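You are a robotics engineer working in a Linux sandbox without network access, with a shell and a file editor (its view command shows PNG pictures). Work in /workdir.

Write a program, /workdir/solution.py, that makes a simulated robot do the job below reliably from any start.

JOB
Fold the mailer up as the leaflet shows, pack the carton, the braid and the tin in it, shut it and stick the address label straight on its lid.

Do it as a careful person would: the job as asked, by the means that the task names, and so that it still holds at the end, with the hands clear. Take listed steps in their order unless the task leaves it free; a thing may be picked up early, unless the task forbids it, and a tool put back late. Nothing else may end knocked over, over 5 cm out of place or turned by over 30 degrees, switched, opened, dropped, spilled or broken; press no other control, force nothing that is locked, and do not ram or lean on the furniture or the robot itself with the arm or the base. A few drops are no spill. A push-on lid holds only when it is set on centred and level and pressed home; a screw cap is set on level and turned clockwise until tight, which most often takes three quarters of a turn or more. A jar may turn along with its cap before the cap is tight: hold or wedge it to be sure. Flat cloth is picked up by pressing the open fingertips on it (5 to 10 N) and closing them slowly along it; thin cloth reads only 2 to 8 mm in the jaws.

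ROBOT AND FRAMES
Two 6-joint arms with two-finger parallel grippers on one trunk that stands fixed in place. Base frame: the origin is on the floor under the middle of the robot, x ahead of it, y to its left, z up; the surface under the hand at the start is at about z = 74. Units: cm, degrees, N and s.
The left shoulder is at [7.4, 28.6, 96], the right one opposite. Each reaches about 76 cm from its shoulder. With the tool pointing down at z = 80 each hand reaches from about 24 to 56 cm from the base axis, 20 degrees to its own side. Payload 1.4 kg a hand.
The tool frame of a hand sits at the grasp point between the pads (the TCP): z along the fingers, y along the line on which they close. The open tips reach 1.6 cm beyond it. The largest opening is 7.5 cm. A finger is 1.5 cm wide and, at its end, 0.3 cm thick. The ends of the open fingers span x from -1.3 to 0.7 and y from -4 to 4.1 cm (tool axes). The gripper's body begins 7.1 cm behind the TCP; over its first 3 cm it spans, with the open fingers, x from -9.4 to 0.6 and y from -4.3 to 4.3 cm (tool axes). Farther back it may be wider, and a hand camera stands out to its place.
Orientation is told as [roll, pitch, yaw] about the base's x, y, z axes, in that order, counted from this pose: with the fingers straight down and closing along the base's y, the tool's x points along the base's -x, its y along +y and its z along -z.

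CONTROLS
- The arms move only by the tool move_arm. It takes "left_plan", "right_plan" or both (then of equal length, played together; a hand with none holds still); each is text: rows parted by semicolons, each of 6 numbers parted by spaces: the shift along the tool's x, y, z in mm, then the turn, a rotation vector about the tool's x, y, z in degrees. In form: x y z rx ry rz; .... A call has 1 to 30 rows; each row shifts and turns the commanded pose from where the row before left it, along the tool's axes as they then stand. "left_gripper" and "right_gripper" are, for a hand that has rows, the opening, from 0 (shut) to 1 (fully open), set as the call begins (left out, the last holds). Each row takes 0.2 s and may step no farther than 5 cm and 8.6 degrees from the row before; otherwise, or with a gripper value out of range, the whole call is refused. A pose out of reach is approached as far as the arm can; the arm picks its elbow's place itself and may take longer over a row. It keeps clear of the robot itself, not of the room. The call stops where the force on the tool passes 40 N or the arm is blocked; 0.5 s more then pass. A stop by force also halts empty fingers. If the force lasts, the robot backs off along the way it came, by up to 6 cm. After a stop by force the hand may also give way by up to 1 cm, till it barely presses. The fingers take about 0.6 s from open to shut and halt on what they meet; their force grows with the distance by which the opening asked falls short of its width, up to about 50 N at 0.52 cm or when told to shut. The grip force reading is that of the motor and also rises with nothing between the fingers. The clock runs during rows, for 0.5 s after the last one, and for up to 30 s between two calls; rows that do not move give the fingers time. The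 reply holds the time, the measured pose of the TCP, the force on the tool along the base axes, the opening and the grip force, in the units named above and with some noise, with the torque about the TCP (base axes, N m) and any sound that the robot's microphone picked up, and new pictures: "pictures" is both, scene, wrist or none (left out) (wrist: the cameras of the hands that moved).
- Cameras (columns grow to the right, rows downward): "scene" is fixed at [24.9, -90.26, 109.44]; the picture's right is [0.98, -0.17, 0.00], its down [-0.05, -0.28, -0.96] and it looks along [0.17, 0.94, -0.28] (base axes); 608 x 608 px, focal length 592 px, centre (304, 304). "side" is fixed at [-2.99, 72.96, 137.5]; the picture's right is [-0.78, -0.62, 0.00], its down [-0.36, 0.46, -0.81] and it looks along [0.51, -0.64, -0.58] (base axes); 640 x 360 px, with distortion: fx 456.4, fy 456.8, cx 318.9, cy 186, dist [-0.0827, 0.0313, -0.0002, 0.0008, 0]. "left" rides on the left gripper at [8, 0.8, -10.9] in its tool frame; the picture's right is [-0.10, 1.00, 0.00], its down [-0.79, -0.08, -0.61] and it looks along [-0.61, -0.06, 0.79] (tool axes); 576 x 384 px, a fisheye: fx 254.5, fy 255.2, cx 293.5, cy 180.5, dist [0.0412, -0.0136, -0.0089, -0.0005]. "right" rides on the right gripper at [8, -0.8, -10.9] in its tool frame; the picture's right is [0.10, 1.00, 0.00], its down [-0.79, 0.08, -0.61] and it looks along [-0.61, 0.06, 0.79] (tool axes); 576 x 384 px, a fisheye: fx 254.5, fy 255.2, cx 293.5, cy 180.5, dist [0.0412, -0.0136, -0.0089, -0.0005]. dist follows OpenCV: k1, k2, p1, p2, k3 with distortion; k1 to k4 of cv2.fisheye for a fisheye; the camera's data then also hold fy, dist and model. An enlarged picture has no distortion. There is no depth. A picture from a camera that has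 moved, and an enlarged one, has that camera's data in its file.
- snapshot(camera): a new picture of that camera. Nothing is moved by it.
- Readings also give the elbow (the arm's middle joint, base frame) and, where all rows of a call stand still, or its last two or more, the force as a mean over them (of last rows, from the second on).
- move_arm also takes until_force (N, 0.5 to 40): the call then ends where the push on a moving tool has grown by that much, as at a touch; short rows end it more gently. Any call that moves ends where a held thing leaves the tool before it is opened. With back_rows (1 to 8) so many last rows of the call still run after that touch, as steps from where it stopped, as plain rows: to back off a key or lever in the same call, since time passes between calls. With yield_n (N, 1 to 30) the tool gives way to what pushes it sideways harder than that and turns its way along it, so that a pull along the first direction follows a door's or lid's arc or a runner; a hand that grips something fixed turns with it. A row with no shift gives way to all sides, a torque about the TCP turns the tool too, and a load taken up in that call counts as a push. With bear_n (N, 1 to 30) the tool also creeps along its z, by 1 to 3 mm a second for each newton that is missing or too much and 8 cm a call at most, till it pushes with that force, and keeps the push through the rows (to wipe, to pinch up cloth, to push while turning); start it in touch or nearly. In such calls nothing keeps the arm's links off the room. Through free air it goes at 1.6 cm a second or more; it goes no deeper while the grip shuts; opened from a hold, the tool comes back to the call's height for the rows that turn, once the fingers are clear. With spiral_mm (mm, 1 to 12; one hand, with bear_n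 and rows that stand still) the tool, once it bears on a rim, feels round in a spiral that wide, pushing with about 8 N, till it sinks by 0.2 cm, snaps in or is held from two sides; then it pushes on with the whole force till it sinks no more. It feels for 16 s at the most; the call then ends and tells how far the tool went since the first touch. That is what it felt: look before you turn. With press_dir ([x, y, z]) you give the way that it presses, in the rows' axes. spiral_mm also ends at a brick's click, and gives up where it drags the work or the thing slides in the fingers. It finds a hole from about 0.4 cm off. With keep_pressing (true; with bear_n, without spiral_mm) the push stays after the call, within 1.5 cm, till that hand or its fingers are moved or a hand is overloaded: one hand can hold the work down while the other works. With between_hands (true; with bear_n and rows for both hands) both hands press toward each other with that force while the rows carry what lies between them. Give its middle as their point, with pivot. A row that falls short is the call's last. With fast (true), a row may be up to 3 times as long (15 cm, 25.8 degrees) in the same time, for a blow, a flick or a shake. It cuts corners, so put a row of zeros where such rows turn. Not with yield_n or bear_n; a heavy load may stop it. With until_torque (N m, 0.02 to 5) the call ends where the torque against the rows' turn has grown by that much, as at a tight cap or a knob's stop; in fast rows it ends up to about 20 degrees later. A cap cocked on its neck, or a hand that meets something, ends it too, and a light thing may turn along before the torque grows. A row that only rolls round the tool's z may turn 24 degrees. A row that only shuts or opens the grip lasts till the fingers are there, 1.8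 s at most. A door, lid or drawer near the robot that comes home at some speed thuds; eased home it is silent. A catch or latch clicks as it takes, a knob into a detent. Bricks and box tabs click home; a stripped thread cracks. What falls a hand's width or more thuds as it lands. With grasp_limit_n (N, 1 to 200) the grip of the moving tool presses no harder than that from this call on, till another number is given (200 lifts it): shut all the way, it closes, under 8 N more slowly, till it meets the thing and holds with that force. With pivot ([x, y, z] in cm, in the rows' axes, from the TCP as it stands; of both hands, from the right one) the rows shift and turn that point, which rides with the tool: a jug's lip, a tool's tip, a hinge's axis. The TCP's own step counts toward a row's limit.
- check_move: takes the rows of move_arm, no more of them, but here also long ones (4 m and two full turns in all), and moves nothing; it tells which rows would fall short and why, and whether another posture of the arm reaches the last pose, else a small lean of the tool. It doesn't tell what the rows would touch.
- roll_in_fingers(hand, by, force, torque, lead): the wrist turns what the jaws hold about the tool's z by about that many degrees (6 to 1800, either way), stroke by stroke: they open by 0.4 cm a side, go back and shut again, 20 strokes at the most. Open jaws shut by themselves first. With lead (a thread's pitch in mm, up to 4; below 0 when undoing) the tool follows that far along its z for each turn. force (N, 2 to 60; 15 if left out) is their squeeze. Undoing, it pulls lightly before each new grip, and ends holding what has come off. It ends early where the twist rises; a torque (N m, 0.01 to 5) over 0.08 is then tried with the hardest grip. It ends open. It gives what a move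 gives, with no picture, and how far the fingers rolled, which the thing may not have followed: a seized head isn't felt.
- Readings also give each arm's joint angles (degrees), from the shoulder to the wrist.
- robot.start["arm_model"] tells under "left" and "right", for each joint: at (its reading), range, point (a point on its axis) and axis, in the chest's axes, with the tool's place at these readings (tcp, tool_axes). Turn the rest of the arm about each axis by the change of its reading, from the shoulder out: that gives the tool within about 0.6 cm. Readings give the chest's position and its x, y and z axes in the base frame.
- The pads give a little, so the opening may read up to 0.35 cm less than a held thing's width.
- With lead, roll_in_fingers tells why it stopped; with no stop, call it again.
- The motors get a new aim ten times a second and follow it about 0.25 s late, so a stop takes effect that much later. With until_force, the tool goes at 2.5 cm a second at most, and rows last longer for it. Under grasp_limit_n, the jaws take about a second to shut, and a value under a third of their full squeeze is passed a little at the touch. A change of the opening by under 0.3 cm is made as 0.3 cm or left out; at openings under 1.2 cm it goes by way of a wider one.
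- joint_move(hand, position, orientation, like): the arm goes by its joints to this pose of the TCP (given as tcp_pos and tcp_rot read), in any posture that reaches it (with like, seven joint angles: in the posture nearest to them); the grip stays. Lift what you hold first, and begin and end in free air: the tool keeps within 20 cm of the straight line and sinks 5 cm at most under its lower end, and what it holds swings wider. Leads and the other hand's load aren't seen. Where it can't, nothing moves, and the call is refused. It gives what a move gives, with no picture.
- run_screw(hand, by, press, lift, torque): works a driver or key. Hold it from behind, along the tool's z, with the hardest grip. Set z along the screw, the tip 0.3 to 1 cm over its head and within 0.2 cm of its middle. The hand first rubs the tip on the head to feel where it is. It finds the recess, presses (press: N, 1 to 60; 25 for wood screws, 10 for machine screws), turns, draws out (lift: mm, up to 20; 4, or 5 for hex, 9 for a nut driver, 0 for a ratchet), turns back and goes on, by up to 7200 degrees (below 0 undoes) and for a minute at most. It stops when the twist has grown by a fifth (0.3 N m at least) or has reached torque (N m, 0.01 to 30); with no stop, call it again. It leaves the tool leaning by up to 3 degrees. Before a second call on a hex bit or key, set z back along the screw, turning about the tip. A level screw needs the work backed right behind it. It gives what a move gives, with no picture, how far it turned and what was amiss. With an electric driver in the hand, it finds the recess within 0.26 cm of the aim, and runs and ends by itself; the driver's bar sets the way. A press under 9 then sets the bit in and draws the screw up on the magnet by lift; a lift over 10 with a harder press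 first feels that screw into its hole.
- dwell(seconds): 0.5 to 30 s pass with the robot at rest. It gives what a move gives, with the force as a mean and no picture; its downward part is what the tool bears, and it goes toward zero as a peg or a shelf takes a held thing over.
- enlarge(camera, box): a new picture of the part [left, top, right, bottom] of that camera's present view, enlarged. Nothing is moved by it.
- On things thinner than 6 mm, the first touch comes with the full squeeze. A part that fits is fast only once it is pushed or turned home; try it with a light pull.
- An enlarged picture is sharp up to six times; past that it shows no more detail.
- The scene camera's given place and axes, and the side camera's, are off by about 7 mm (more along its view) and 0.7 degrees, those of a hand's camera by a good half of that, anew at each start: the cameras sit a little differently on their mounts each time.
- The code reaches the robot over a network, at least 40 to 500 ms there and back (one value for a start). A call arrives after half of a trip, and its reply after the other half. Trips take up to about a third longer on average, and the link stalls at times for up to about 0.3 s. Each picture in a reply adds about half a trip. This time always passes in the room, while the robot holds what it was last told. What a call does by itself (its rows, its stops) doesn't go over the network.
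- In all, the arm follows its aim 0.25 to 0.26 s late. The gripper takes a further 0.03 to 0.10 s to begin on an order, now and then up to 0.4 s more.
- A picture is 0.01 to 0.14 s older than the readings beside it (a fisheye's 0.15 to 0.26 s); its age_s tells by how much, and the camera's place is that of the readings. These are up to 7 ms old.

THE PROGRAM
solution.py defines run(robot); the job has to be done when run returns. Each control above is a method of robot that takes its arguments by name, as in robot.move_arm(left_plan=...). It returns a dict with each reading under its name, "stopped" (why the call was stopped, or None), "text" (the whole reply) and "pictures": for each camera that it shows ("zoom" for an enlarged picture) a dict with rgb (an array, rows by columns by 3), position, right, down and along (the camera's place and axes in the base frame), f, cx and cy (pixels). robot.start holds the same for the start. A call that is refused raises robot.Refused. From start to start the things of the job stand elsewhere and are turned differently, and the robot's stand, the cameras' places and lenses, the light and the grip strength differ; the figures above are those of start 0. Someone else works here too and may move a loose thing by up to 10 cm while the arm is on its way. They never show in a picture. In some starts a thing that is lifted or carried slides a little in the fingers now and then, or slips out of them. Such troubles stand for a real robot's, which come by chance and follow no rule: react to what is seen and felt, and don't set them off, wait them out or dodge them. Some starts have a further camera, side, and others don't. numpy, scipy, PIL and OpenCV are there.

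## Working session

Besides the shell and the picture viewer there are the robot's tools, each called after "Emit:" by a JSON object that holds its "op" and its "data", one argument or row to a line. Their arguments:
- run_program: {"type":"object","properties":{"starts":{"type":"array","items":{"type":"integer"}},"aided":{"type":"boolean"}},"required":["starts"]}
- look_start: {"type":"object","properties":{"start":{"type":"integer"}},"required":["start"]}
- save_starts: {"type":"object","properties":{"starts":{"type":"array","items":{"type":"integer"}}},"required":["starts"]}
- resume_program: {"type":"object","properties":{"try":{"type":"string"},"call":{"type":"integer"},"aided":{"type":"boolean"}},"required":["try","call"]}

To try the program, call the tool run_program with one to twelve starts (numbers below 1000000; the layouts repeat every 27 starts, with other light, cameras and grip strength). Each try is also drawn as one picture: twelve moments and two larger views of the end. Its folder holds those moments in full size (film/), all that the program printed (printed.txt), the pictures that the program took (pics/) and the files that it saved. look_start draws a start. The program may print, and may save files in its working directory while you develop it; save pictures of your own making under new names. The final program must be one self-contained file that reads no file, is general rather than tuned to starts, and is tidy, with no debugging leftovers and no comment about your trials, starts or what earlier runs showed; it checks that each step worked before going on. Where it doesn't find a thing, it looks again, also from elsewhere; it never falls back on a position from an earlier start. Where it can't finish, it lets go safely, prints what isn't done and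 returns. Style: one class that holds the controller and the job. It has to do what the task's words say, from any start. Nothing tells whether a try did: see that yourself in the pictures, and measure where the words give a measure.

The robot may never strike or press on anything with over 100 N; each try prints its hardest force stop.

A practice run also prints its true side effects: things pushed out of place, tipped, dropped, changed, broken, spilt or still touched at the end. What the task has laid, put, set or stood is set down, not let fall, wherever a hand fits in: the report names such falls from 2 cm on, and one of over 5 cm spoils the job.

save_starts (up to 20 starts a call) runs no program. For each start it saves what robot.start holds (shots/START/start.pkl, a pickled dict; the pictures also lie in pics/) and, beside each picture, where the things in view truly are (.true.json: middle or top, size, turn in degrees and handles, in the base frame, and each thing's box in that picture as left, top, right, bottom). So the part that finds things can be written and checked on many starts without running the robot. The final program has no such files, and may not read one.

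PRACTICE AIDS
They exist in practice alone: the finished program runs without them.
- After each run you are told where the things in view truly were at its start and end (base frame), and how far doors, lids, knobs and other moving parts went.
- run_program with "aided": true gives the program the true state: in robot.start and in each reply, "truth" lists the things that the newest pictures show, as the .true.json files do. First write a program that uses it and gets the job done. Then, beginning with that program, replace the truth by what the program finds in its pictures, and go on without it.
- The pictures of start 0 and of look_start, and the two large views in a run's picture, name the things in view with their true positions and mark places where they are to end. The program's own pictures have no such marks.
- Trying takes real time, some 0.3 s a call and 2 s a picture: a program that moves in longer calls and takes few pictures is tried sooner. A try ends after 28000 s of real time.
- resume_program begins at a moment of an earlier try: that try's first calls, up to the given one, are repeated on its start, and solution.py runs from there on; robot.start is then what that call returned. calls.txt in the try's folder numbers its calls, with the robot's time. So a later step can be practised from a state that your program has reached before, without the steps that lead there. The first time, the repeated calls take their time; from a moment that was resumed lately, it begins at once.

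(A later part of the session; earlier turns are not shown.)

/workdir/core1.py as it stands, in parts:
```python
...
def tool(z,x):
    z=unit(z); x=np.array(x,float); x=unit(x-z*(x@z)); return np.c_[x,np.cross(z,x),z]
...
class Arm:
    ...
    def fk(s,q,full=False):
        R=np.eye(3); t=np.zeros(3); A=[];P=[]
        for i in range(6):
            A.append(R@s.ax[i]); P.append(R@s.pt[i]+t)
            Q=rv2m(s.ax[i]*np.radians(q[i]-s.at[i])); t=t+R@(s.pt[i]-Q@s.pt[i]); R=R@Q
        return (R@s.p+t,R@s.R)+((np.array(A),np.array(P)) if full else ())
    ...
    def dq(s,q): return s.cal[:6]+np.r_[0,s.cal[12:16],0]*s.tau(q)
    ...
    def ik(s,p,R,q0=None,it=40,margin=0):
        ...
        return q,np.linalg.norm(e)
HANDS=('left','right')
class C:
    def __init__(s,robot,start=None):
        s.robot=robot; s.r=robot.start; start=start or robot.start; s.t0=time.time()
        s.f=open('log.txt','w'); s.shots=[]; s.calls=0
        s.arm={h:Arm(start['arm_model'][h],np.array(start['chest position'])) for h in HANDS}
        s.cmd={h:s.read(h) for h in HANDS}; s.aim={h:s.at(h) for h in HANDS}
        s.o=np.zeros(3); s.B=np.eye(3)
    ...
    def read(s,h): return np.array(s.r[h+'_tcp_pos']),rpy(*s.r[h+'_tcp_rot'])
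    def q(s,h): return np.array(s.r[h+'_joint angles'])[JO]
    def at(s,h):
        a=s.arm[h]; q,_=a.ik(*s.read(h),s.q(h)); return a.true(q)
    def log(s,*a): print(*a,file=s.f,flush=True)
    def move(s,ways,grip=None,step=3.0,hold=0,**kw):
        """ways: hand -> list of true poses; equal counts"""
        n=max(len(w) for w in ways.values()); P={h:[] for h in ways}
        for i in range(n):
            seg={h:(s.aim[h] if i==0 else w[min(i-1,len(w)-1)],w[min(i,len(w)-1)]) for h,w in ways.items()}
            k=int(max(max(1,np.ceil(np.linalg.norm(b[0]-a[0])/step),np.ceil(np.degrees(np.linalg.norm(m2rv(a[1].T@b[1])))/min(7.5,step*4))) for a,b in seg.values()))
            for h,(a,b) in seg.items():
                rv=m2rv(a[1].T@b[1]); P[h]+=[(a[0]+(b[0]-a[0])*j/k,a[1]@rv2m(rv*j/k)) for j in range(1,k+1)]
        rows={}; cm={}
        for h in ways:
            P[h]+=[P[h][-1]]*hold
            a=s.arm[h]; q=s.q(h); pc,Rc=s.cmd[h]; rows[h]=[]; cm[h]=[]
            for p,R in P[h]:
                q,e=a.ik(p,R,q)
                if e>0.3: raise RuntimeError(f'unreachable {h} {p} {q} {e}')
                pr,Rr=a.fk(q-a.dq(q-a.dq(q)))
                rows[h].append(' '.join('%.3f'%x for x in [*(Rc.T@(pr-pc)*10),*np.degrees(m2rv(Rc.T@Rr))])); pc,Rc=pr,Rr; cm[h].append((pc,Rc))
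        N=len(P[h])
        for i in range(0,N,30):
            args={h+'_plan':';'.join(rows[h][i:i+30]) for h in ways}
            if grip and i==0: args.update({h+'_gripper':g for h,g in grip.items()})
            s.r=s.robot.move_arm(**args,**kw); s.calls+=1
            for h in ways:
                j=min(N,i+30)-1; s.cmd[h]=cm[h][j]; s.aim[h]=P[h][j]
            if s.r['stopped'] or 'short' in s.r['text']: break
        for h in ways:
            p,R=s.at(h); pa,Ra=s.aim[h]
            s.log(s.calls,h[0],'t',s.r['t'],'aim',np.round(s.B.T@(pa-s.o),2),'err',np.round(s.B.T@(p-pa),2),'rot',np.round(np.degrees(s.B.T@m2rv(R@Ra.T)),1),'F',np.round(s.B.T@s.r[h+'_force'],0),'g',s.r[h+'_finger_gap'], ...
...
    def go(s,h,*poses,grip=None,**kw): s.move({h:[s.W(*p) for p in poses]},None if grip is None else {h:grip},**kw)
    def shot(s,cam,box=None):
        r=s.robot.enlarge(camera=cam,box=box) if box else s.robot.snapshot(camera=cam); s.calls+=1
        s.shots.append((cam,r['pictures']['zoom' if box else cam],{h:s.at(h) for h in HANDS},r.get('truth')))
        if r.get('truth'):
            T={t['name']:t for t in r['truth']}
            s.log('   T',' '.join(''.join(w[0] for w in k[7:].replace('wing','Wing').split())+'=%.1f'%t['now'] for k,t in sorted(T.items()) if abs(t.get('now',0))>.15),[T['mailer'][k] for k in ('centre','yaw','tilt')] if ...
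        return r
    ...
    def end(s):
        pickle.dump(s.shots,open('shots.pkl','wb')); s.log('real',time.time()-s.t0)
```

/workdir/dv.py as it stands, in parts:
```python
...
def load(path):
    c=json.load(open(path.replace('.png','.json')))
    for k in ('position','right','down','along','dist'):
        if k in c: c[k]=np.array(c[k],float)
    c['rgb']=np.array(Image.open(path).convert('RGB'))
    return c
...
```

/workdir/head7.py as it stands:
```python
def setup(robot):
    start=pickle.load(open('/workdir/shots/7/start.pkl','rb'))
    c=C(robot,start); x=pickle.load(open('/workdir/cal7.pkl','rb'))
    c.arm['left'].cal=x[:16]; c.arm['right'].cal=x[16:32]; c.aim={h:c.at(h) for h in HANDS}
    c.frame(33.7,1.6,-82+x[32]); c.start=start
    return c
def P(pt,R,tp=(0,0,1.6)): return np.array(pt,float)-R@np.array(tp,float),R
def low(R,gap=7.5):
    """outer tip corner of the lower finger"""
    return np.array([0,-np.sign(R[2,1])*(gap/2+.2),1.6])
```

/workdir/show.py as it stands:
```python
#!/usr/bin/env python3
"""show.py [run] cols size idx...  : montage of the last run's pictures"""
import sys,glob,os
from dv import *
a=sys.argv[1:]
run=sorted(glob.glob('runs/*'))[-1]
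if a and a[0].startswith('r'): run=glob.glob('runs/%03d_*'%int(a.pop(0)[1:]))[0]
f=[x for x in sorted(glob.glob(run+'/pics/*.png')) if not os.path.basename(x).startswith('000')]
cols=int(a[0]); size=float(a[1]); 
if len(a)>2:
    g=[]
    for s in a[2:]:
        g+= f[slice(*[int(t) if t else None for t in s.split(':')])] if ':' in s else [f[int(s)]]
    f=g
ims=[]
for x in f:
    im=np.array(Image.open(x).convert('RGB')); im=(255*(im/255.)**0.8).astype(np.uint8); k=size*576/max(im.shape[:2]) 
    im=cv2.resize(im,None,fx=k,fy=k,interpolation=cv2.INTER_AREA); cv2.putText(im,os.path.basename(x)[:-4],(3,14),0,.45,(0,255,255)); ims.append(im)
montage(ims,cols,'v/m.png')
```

View /workdir/v/m.png

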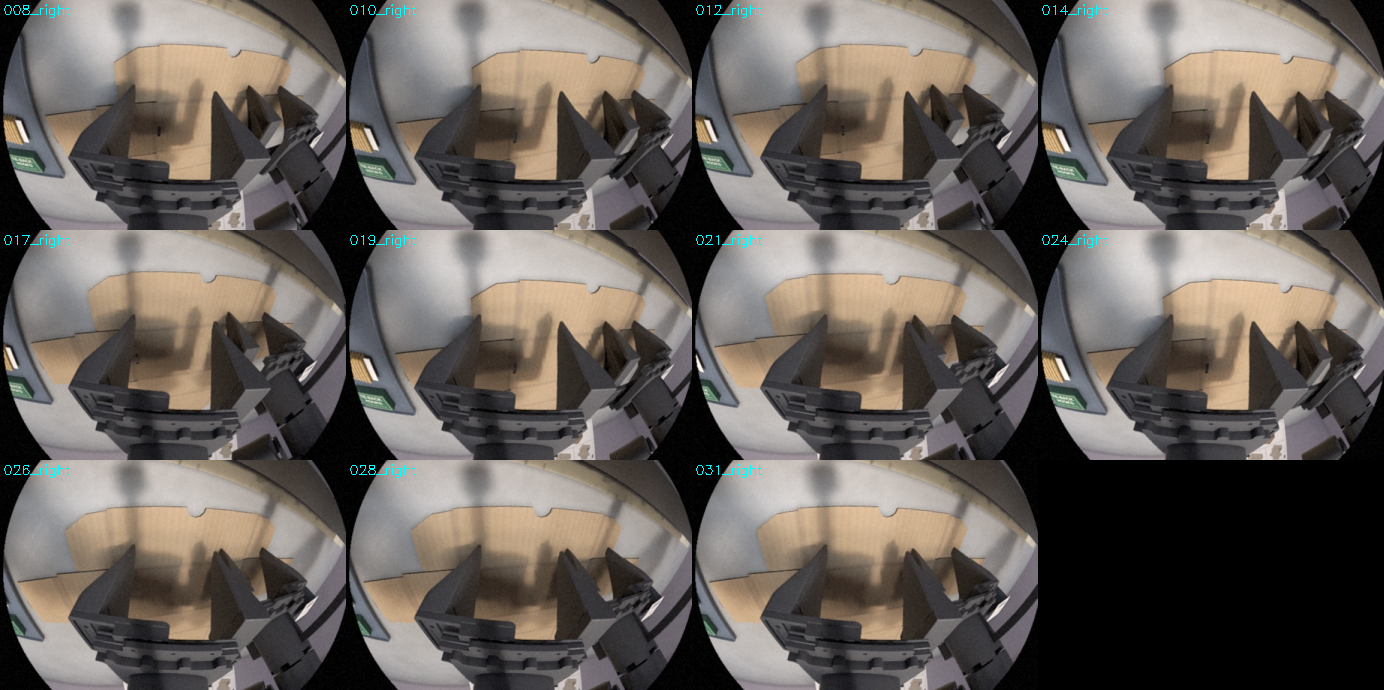

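```bash
cd /workdir
python3 - <<'E'
s=open('core1.py').read()
s=s.replace("""                pr,Rr=a.fk(q-a.dq(q-a.dq(q)))""","""                qc=q-a.dq(q-a.dq(q))
                if lean:
                    _,_,A,Pt=a.fk(q,True); tp,F=lean; qc=qc+np.degrees(np.cross(A,p+R@tp-Pt)@(s.B@F)/100/KP)
                pr,Rr=a.fk(qc); s.qc[h]=qc""")
s=s.replace("def move(s,ways,grip=None,step=3.0,hold=0,**kw):","def move(s,ways,grip=None,step=3.0,hold=0,lean=None,**kw):")
s=s.replace("s.shots=[];","s.shots=[]; s.qc={}; s.stiff=[];")
s=s.replace("            p,R=s.at(h); pa,Ra=s.aim[h]\n","""            p,R=s.at(h); pa,Ra=s.aim[h]
            a=s.arm[h]; qm,_=a.ik(*s.read(h),s.q(h)); pp,_,A,Pt=a.fk(qm,True)
            s.stiff.append((s.qc[h]-qm,np.cross(A,pp-Pt)@s.r.get(h+'_mean force',s.r[h+'_force'])/100+A@s.r[h+'_torque']))
""")
s=s.replace("pickle.dump(s.shots,open('shots.pkl','wb'));","pickle.dump(s.shots,open('shots.pkl','wb')); pickle.dump(s.stiff,open('stiff.pkl','wb'));")
s=s.replace("HANDS=('left','right')","HANDS=('left','right')\nKP=np.array([80,80,80,10,10,10.])")
open('core1.py','w').write(s)
E
cat core1.py head7.py - > solution.py <<'E'
def run(robot):
    c=setup(robot)
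    Rd=tool([0,0,-1],[0,-1,0])
    c.go('left',P([-10.5,-7,6],Rd))
    c.go('left',P([-10.5,-7,-.8],Rd))
    t=np.radians(15); v=-8.5
    R=tool([-np.sin(t),0,-np.cos(t)],[0,-1,0]); tp=low(R,7.5)
    def arc(a,r): return P([9+r*np.cos(np.radians(a)),v,.15+r*np.sin(np.radians(a))],R,tp)
    c.go('right',P([14.3,v,4],R,tp))
    c.go('right',P([14.3,v,1],R,tp),P([14.3,v,0],R,tp),hold=3,lean=(tp,[0,0,-6]))
    c.go('right',P([13.85,v,0],R,tp),hold=2,lean=(tp,[-3,0,-2]))
    c.go('right',P([13.85,v,0],R,tp),hold=2,lean=(tp,[-7,0,-1]))
    c.go('right',P([13.85,v,.3],R,tp),hold=1,step=.15,lean=(tp,[-7,0,1]))
    c.go('right',arc(15,4.85),step=.3,lean=(tp,[-7,0,0])); c.shot('right')
    c.go('right',*[arc(a,3.4) for a in range(25,56,10)],step=.5)
    c.shot('right')
    c.go('right',arc(15,3.8)); c.shot('right')
    for top in (75,100,130,160):
        c.go('right',*[arc(a,3.4) for a in range(40,top+1,15)],hold=2,step=1.5); c.shot('right')
        c.go('right',*[arc(a,3.6) for a in range(top,20,-25)],arc(15,3.8)); c.shot('right')
    robot.dwell(seconds=10); c.shot('right')
    c.end()
E
```

```text
(no output)
```

Emit:
{"op": "run_program", "data": {
  "starts": [7],
  "aided": true
}}

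```text
start 7: the program ran to its end; ended at 43 s after 31 calls; force stops 0; side effects: parcel front is still touched; picture: runs/014_start7/film.png
truly, at the start (base frame, cm): mailer middle [33.7, 1.6, 74.1], turned -82.0 degrees; carton middle [42.6, -32.0, 75.2], turned 92.0 degrees; mailer inside top [34.1, 1.6, 74.3], turned -82.0 degrees; braid middle [34.4, -31.8, 75.2], turned 85.0 degrees; tin middle [26.1, -31.6, 75.2], turned 97.0 degrees; address label middle [36.9, 37.2, 81.5], turned -68.0 degrees; mailer front wall middle [25.0, 0.4, 74.1], turned to -0.0 degrees (shut 90.0, open 0.0); mailer left front ear middle [23.7, 11.6, 74.1], turned to -0.0 degrees (shut 90.0, open 0.0); mailer left outer wall middle [32.0, 14.5, 74.1], turned to -0.0 degrees (shut 90.0, open 0.0); mailer left wall top middle [31.5, 18.4, 74.1], turned to 0.0 degrees (shut 90.0, open 0.0); mailer right front ear middle [26.6, -10.7, 74.1], turned to -0.0 degrees (shut 90.0, open 0.0); mailer right wall top middle [36.0, -15.3, 74.1], turned to 0.0 degrees (shut 90.0, open 0.0); mailer right inner wall middle [36.5, -19.1, 74.1], turned to 0.0 degrees (shut 90.0, open 0.0); mailer back wall middle [42.5, 2.7, 74.1], turned to -0.0 degrees (shut 90.0, open 0.0); mailer right outer wall middle [35.4, -11.3, 74.1], turned to -0.0 degrees (shut 90.0, open 0.0); mailer left back ear middle [40.8, 13.9, 74.1], turned to 0.0 degrees (shut 90.0, open 0.0)
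truly, at the end (base frame, cm): mailer middle [33.7, 1.5, 74.2], turned -82.0 degrees; carton middle [42.6, -32.0, 75.2], turned 92.0 degrees; mailer inside top [34.1, 1.5, 74.3], turned -82.0 degrees; braid middle [34.4, -31.8, 75.2], turned 85.0 degrees; tin middle [26.1, -31.6, 75.2], turned 97.0 degrees; address label middle [36.9, 37.2, 81.5], turned -68.0 degrees; mailer left front ear middle [23.6, 11.5, 74.2], turned to 0.0 degrees (shut 90.0, open 0.0); mailer right front ear middle [26.6, -10.8, 74.2], turned to 1.4 degrees (shut 90.0, open 0.0); mailer left outer wall middle [31.9, 14.4, 74.2], turned to 0.0 degrees (shut 90.0, open 0.0); mailer left wall top middle [31.4, 18.3, 74.2], turned to -0.0 degrees (shut 90.0, open 0.0); mailer right outer wall middle [35.4, -11.4, 74.2], turned to -0.0 degrees (shut 90.0, open 0.0); mailer front wall middle [25.0, 0.3, 74.1], turned to 0.0 degrees (shut 90.0, open 0.0); mailer right wall top middle [35.9, -15.4, 74.2], turned to -0.0 degrees (shut 90.0, open 0.0); mailer left inner wall middle [30.9, 22.2, 74.2], turned to -0.0 degrees (shut 90.0, open 0.0); mailer right inner wall middle [36.5, -19.2, 74.2], turned to -0.0 degrees (shut 90.0, open 0.0); mailer left back ear middle [40.7, 13.8, 74.2], turned to 0.0 degrees (shut 90.0, open 0.0)
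truly, parts that move: mailer front wall turns from 90 (shut) to 0 (open) degrees: -0 at the start, -0 to -0 on the way, 0 at the end; mailer left front ear turns from 90 (shut) to 0 (open) degrees: -0 at the start, -0 to -0 on the way, 0 at the end; mailer left outer wall turns from 90 (shut) to 0 (open) degrees: -0 at the start, -0 to -0 on the way, 0 at the end; mailer left wall top turns from 90 (shut) to 0 (open) degrees: 0 at the start, 0 to 0 on the way, -0 at the end; mailer right front ear turns from 90 (shut) to 0 (open) degrees: -0 at the start, -0 to 16.9 on the way, 1.4 at the end; mailer right wall top turns from 90 (shut) to 0 (open) degrees: 0 at the start, 0 to 0 on the way, -0 at the end; mailer right inner wall turns from 90 (shut) to 0 (open) degrees: 0 at the start, 0 to 0 on the way, -0 at the end; mailer back wall turns from 90 (shut) to 0 (open) degrees: -0 at the start, -0 to -0 on the way, -0 at the end
```

```bash
cd /workdir; R=$(ls -d runs/* | tail -1); cat $R/log.txt | cut -c1-150; python3 show.py 4 0.6; python3 -c "
import pickle,numpy as np
S=np.array(pickle.load(open('$R/stiff.pkl','rb'))); e=np.radians(S[:,0]); t=S[:,1]
print('K',-(t*t).sum(0)/(e*t).sum(0),'corr',[round(np.corrcoef(e[:,i],t[:,i])[0,1],2) for i in range(6)], 'tau sd',t.std(0))"
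```

```text
1 l t 2.1 aim [-10.5  -7.    7.6] err [-0.18  0.25 -0.01] rot [ 0.1  0.1 -0. ] F [0. 1. 1.] g 7.5  
2 l t 3.3 aim [-10.5  -7.    0.8] err [0.13 0.19 0.99] rot [-0.2 -0.1 -0.2] F [-7.  4. 27.] g 7.45  
3 r t 5.5 aim [10.9  -8.5   6.57] err [ 0.16 -0.    0.21] rot [ 0.2 -0.2  0. ] F [1. 0. 2.] g 7.5  
4 r t 7.1 aim [10.9  -8.5   2.57] err [ 0.42 -0.28 -0.18] rot [-0.7 -1.   0. ] F [ 2.  1. 26.] g 7.47  
5 r t 8.2 aim [10.45 -8.5   2.57] err [ 0.44 -0.28 -0.08] rot [-0.5 -1.3  0.3] F [ 8.  1. 11.] g 7.5  
6 r t 9.4 aim [10.45 -8.5   2.57] err [-0.49 -0.09  0.18] rot [-0.2  0.7  0.7] F [11. -3.  1.] g 7.5  
7 r t 10.6 aim [10.45 -8.5   2.87] err [-0.48 -0.08  0.26] rot [-0.2  0.7  0.7] F [ 9.  1. -2.] g 7.5  
8 r t 12.0 aim [10.28 -8.5   3.97] err [-0.48 -0.1   0.13] rot [0.  0.7 0.8] F [ 8. -2. -2.] g 7.5  
   T rfe=16.9 [[33.7, 1.6, 74.2], -82.0, 0]
10 r t 14.6 aim [ 7.55 -8.5   5.5 ] err [ 0.02 -0.02 -0.14] rot [-0.   0.2  0.3] F [-1.  0. -3.] g 7.5  
   T rfe=1.4 [[33.7, 1.6, 74.2], -82.0, 0]
12 r t 15.5 aim [ 9.27 -8.5   3.7 ] err [-0.07 -0.06  0.18] rot [-0.  -0.  -0.2] F [0. 0. 2.] g 7.5  
   T rfe=1.4 [[33.7, 1.6, 74.2], -82.0, 0]
14 r t 17.4 aim [ 6.76 -8.5   5.91] err [-0.01 -0.13 -0.04] rot [-0.1  0.4  0.2] F [ 1.  0. -2.] g 7.5  
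   T rfe=1.4 [[33.7, 1.6, 74.2], -82.0, 0]
16 r t 18.8 aim [ 9.27 -8.5   3.7 ] err [ 0.01 -0.01  0.04] rot [-0.1 -0.1 -0.2] F [-0. -0.  2.] g 7.5  
   T rfe=1.4 [[33.7, 1.5, 74.2], -82.0, 0]
18 r t 21.1 aim [ 5.01 -8.5   6.07] err [-0.15 -0.06  0.16] rot [0.1 0.7 0.2] F [ 2. -3.  1.] g 7.5  
   T rfe=1.4 [[33.7, 1.5, 74.2], -82.0, 0]
20 r t 22.8 aim [ 9.27 -8.5   3.7 ] err [0.14 0.04 0.11] rot [-0.1 -0.2 -0.2] F [-1.  0.  1.] g 7.5  
   T rfe=1.4 [[33.7, 1.5, 74.2], -82.0, 0]
22 r t 25.5 aim [ 3.41 -8.5   5.32] err [-0.05 -0.07  0.06] rot [-0.2  0.4  0.2] F [ 2. -2.  2.] g 7.5  
   T rfe=1.4 [[33.7, 1.5, 74.2], -82.0, 0]
24 r t 27.4 aim [ 9.27 -8.5   3.7 ] err [0.07 0.12 0.04] rot [-0.1 -0.2 -0.2] F [-1.  1.  1.] g 7.5  
   T rfe=1.4 [[33.7, 1.5, 74.2], -82.0, 0]
26 r t 30.4 aim [ 2.4  -8.5   3.88] err [ 0.01 -0.14  0.18] rot [-0.2  0.3  0.4] F [ 2. -2.  0.] g 7.5  
   T rfe=1.4 [[33.7, 1.5, 74.2], -82.0, 0]
28 r t 32.5 aim [ 9.27 -8.5   3.7 ] err [ 0.01  0.25 -0.06] rot [-0.1 -0.3 -0.2] F [ 0. -1.  2.] g 7.5  
   T rfe=1.4 [[33.7, 1.5, 74.2], -82.0, 0]
   T rfe=1.4 [[33.7, 1.5, 74.2], -82.0, 0]
real 81.12068319320679
K [239.38456606 343.9134068  255.39251588  24.6578666   15.23123615
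  13.5907049 ] corr [np.float64(-0.74), np.float64(-0.81), np.float64(-0.82), np.float64(-0.74), np.float64(-0.97), np.float64(-0.9)] tau sd [0.91072199 2.26612809 1.60429385 0.60564022 0.61246984 0.15842584]
```

View /workdir/v/m.png

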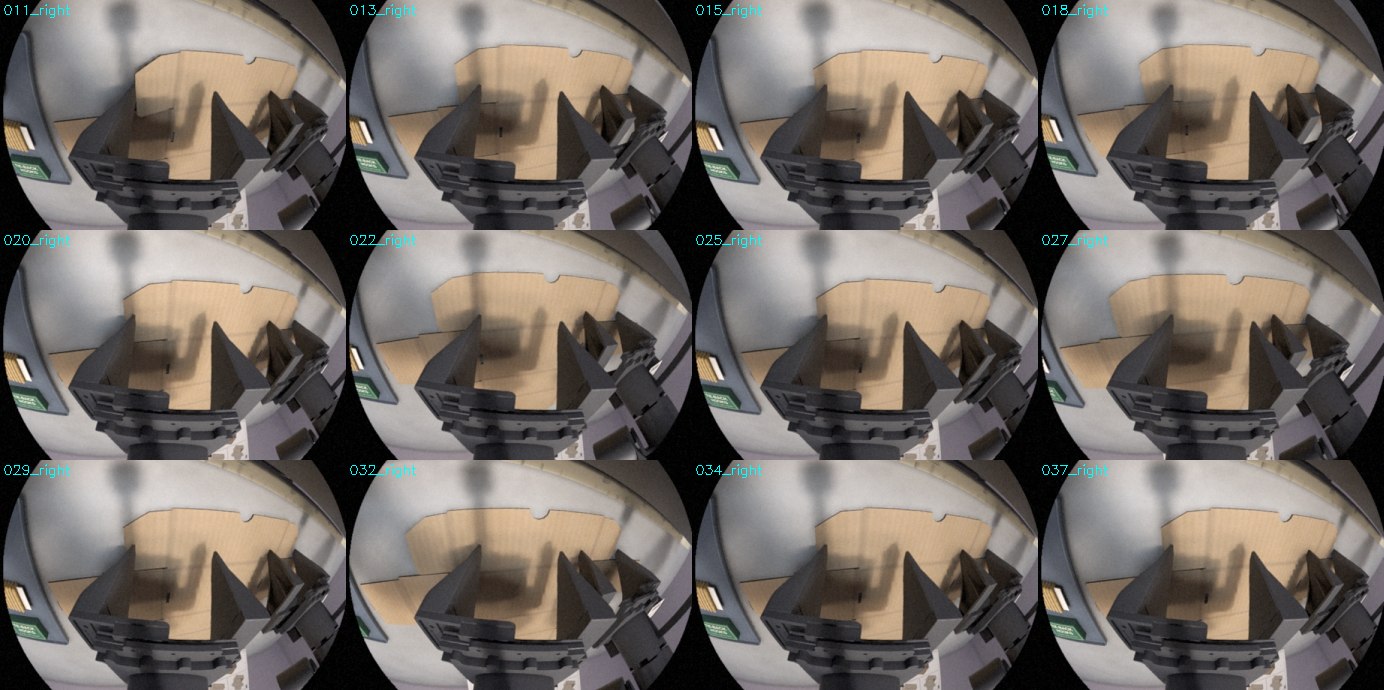

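```bash
cd /workdir && ls && cat core1.py && cat head7.py
```

```text
blank0.py
cal7.pkl
core0.py
core1.py
dv.py
fit0.py
fit1.py
fit2.py
fit3.py
head7.py
pics
runs
shots
show.py
solution.py
start0
t.py
tools_list.py
v
import json, pickle, time, numpy as np, cv2
from scipy.spatial.transform import Rotation as Rot
R0=np.diag([-1.,1,-1])
def rpy(r,p,y): return Rot.from_euler('xyz',[r,p,y],degrees=True).as_matrix()@R0
def rv2m(v): return cv2.Rodrigues(np.asarray(v,float))[0]
def m2rv(R): return Rot.from_matrix(R).as_rotvec()
def turn(ax,deg): return rv2m(np.array(ax,float)/np.linalg.norm(ax)*np.radians(deg))
def unit(v): v=np.array(v,float); return v/np.linalg.norm(v)
def tool(z,x):
    z=unit(z); x=np.array(x,float); x=unit(x-z*(x@z)); return np.c_[x,np.cross(z,x),z]
JO=[0,1,3,4,5,6]
class Arm:
    def __init__(s,m,chest):
        s.at=np.array(m['at'])[JO]; s.lim=np.array(m['range'])[JO]
        s.pt=np.array(m['point'])[JO]+chest; s.ax=np.array(m['axis'])[JO]; s.ax/=np.linalg.norm(s.ax,axis=1)[:,None]
        s.p=np.array(m['tcp'])+chest; s.R=Rot.from_matrix(np.array(m['tool_axes']).T).as_matrix()
        s.cal=np.zeros(16)
    def fk(s,q,full=False):
        R=np.eye(3); t=np.zeros(3); A=[];P=[]
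        for i in range(6):
            A.append(R@s.ax[i]); P.append(R@s.pt[i]+t)
            Q=rv2m(s.ax[i]*np.radians(q[i]-s.at[i])); t=t+R@(s.pt[i]-Q@s.pt[i]); R=R@Q
        return (R@s.p+t,R@s.R)+((np.array(A),np.array(P)) if full else ())
    def tau(s,q):
        p,R,A,Pt=s.fk(q,True)
        ms=[(1.2,(Pt[1]+Pt[2])/2,1),(1.0,(Pt[2]+Pt[3])/2,2),(0.4,Pt[4],3),(0.4,Pt[5],4),(0.7,p-R[:,2]*12,5)]
        return np.array([sum(A[i]@np.cross(c-Pt[i],[0,0,-9.8*m/100]) for m,c,k in ms if k>=i) for i in range(6)])
    def dq(s,q): return s.cal[:6]+np.r_[0,s.cal[12:16],0]*s.tau(q)
    def true(s,q): return s.fk(q+s.dq(q))
    def ik(s,p,R,q0=None,it=40,margin=0):
        q=np.array(s.at if q0 is None else q0,float)
        for k in range(it):
            pp,RR,A,P=s.fk(q,True)
            e=np.r_[p-pp,20*m2rv(R@RR.T)]
            if np.linalg.norm(e)<0.005: break
            J=np.r_[np.cross(A,pp-P).T,20*A.T]
            d=np.degrees(np.linalg.solve(J.T@J+0.5*np.eye(6),J.T@e)); d*=min(1,20/np.abs(d).max())
            q=np.clip(q+d,s.lim[:,0]+margin,s.lim[:,1]-margin)
        return q,np.linalg.norm(e)
HANDS=('left','right')
KP=np.array([80,80,80,10,10,10.])
class C:
    def __init__(s,robot,start=None):
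        s.robot=robot; s.r=robot.start; start=start or robot.start; s.t0=time.time()
        s.f=open('log.txt','w'); s.shots=[]; s.qc={}; s.stiff=[]; s.calls=0
        s.arm={h:Arm(start['arm_model'][h],np.array(start['chest position'])) for h in HANDS}
        s.cmd={h:s.read(h) for h in HANDS}; s.aim={h:s.at(h) for h in HANDS}
        s.o=np.zeros(3); s.B=np.eye(3)
    def frame(s,x,y,yaw): s.o=np.array([x,y,74.]); s.B=turn([0,0,1],yaw)
    def W(s,p,R): return s.o+s.B@np.array(p,float),s.B@R
    def read(s,h): return np.array(s.r[h+'_tcp_pos']),rpy(*s.r[h+'_tcp_rot'])
    def q(s,h): return np.array(s.r[h+'_joint angles'])[JO]
    def at(s,h):
        a=s.arm[h]; q,_=a.ik(*s.read(h),s.q(h)); return a.true(q)
    def log(s,*a): print(*a,file=s.f,flush=True)
    def move(s,ways,grip=None,step=3.0,hold=0,lean=None,**kw):
        """ways: hand -> list of true poses; equal counts"""
        n=max(len(w) for w in ways.values()); P={h:[] for h in ways}
        for i in range(n):
            seg={h:(s.aim[h] if i==0 else w[min(i-1,len(w)-1)],w[min(i,len(w)-1)]) for h,w in ways.items()}
            k=int(max(max(1,np.ceil(np.linalg.norm(b[0]-a[0])/step),np.ceil(np.degrees(np.linalg.norm(m2rv(a[1].T@b[1])))/min(7.5,step*4))) for a,b in seg.values()))
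            for h,(a,b) in seg.items():
                rv=m2rv(a[1].T@b[1]); P[h]+=[(a[0]+(b[0]-a[0])*j/k,a[1]@rv2m(rv*j/k)) for j in range(1,k+1)]
        rows={}; cm={}
        for h in ways:
            P[h]+=[P[h][-1]]*hold
            a=s.arm[h]; q=s.q(h); pc,Rc=s.cmd[h]; rows[h]=[]; cm[h]=[]
            for p,R in P[h]:
                q,e=a.ik(p,R,q)
                if e>0.3: raise RuntimeError(f'unreachable {h} {p} {q} {e}')
                qc=q-a.dq(q-a.dq(q))
                if lean:
                    _,_,A,Pt=a.fk(q,True); tp,F=lean; qc=qc+np.degrees(np.cross(A,p+R@tp-Pt)@(s.B@F)/100/KP)
                pr,Rr=a.fk(qc); s.qc[h]=qc
                rows[h].append(' '.join('%.3f'%x for x in [*(Rc.T@(pr-pc)*10),*np.degrees(m2rv(Rc.T@Rr))])); pc,Rc=pr,Rr; cm[h].append((pc,Rc))
        N=len(P[h])
        for i in range(0,N,30):
            args={h+'_plan':';'.join(rows[h][i:i+30]) for h in ways}
            if grip and i==0: args.update({h+'_gripper':g for h,g in grip.items()})
            s.r=s.robot.move_arm(**args,**kw); s.calls+=1
            for h in ways:
                j=min(N,i+30)-1; s.cmd[h]=cm[h][j]; s.aim[h]=P[h][j]
            if s.r['stopped'] or 'short' in s.r['text']: break
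        for h in ways:
            p,R=s.at(h); pa,Ra=s.aim[h]
            a=s.arm[h]; qm,_=a.ik(*s.read(h),s.q(h)); pp,_,A,Pt=a.fk(qm,True)
            s.stiff.append((s.qc[h]-qm,np.cross(A,pp-Pt)@s.r.get(h+'_mean force',s.r[h+'_force'])/100+A@s.r[h+'_torque']))
            s.log(s.calls,h[0],'t',s.r['t'],'aim',np.round(s.B.T@(pa-s.o),2),'err',np.round(s.B.T@(p-pa),2),'rot',np.round(np.degrees(s.B.T@m2rv(R@Ra.T)),1),'F',np.round(s.B.T@s.r[h+'_force'],0),'g',s.r[h+'_finger_gap'],s.r['stopped'] or '',s.extra() or '')
            if s.r['stopped'] or 'short' in s.r['text']: s.cmd[h]=s.read(h); s.aim[h]=s.at(h)
    def extra(s): return [l for l in s.r['text'].split('\n') if not l.startswith(('t:','left_','right_','chest','left joints allow','right joints allow','pictures'))]
    def go(s,h,*poses,grip=None,**kw): s.move({h:[s.W(*p) for p in poses]},None if grip is None else {h:grip},**kw)
    def shot(s,cam,box=None):
        r=s.robot.enlarge(camera=cam,box=box) if box else s.robot.snapshot(camera=cam); s.calls+=1
        s.shots.append((cam,r['pictures']['zoom' if box else cam],{h:s.at(h) for h in HANDS},r.get('truth')))
        if r.get('truth'):
            T={t['name']:t for t in r['truth']}
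            s.log('   T',' '.join(''.join(w[0] for w in k[7:].replace('wing','Wing').split())+'=%.1f'%t['now'] for k,t in sorted(T.items()) if abs(t.get('now',0))>.15),[T['mailer'][k] for k in ('centre','yaw','tilt')] if 'mailer' in T else '')
        return r
    def zoom(s,cam,p,half,start):
        c=start['pictures'][cam]; q=np.array([c['right'],c['down'],c['along']])@(np.array(p)-c['position'])
        x,y=q[:2]/q[2]*c['f']+[c['cx'],c['cy']]; w=half*c['f']/q[2]; H,Wd=c['rgb'].shape[:2]
        wx=w*Wd/H; x=np.clip(x,wx,Wd-wx); y=np.clip(y,w,H-w)
        return s.shot(cam,[int(x-wx),int(y-w),int(x+wx),int(y+w)])
    def end(s):
        pickle.dump(s.shots,open('shots.pkl','wb')); pickle.dump(s.stiff,open('stiff.pkl','wb')); s.log('real',time.time()-s.t0)
def setup(robot):
    start=pickle.load(open('/workdir/shots/7/start.pkl','rb'))
    c=C(robot,start); x=pickle.load(open('/workdir/cal7.pkl','rb'))
    c.arm['left'].cal=x[:16]; c.arm['right'].cal=x[16:32]; c.aim={h:c.at(h) for h in HANDS}
    c.frame(33.7,1.6,-82+x[32]); c.start=start
    return c
def P(pt,R,tp=(0,0,1.6)): return np.array(pt,float)-R@np.array(tp,float),R
def low(R,gap=7.5):
    """outer tip corner of the lower finger"""
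    return np.array([0,-np.sign(R[2,1])*(gap/2+.2),1.6])
```

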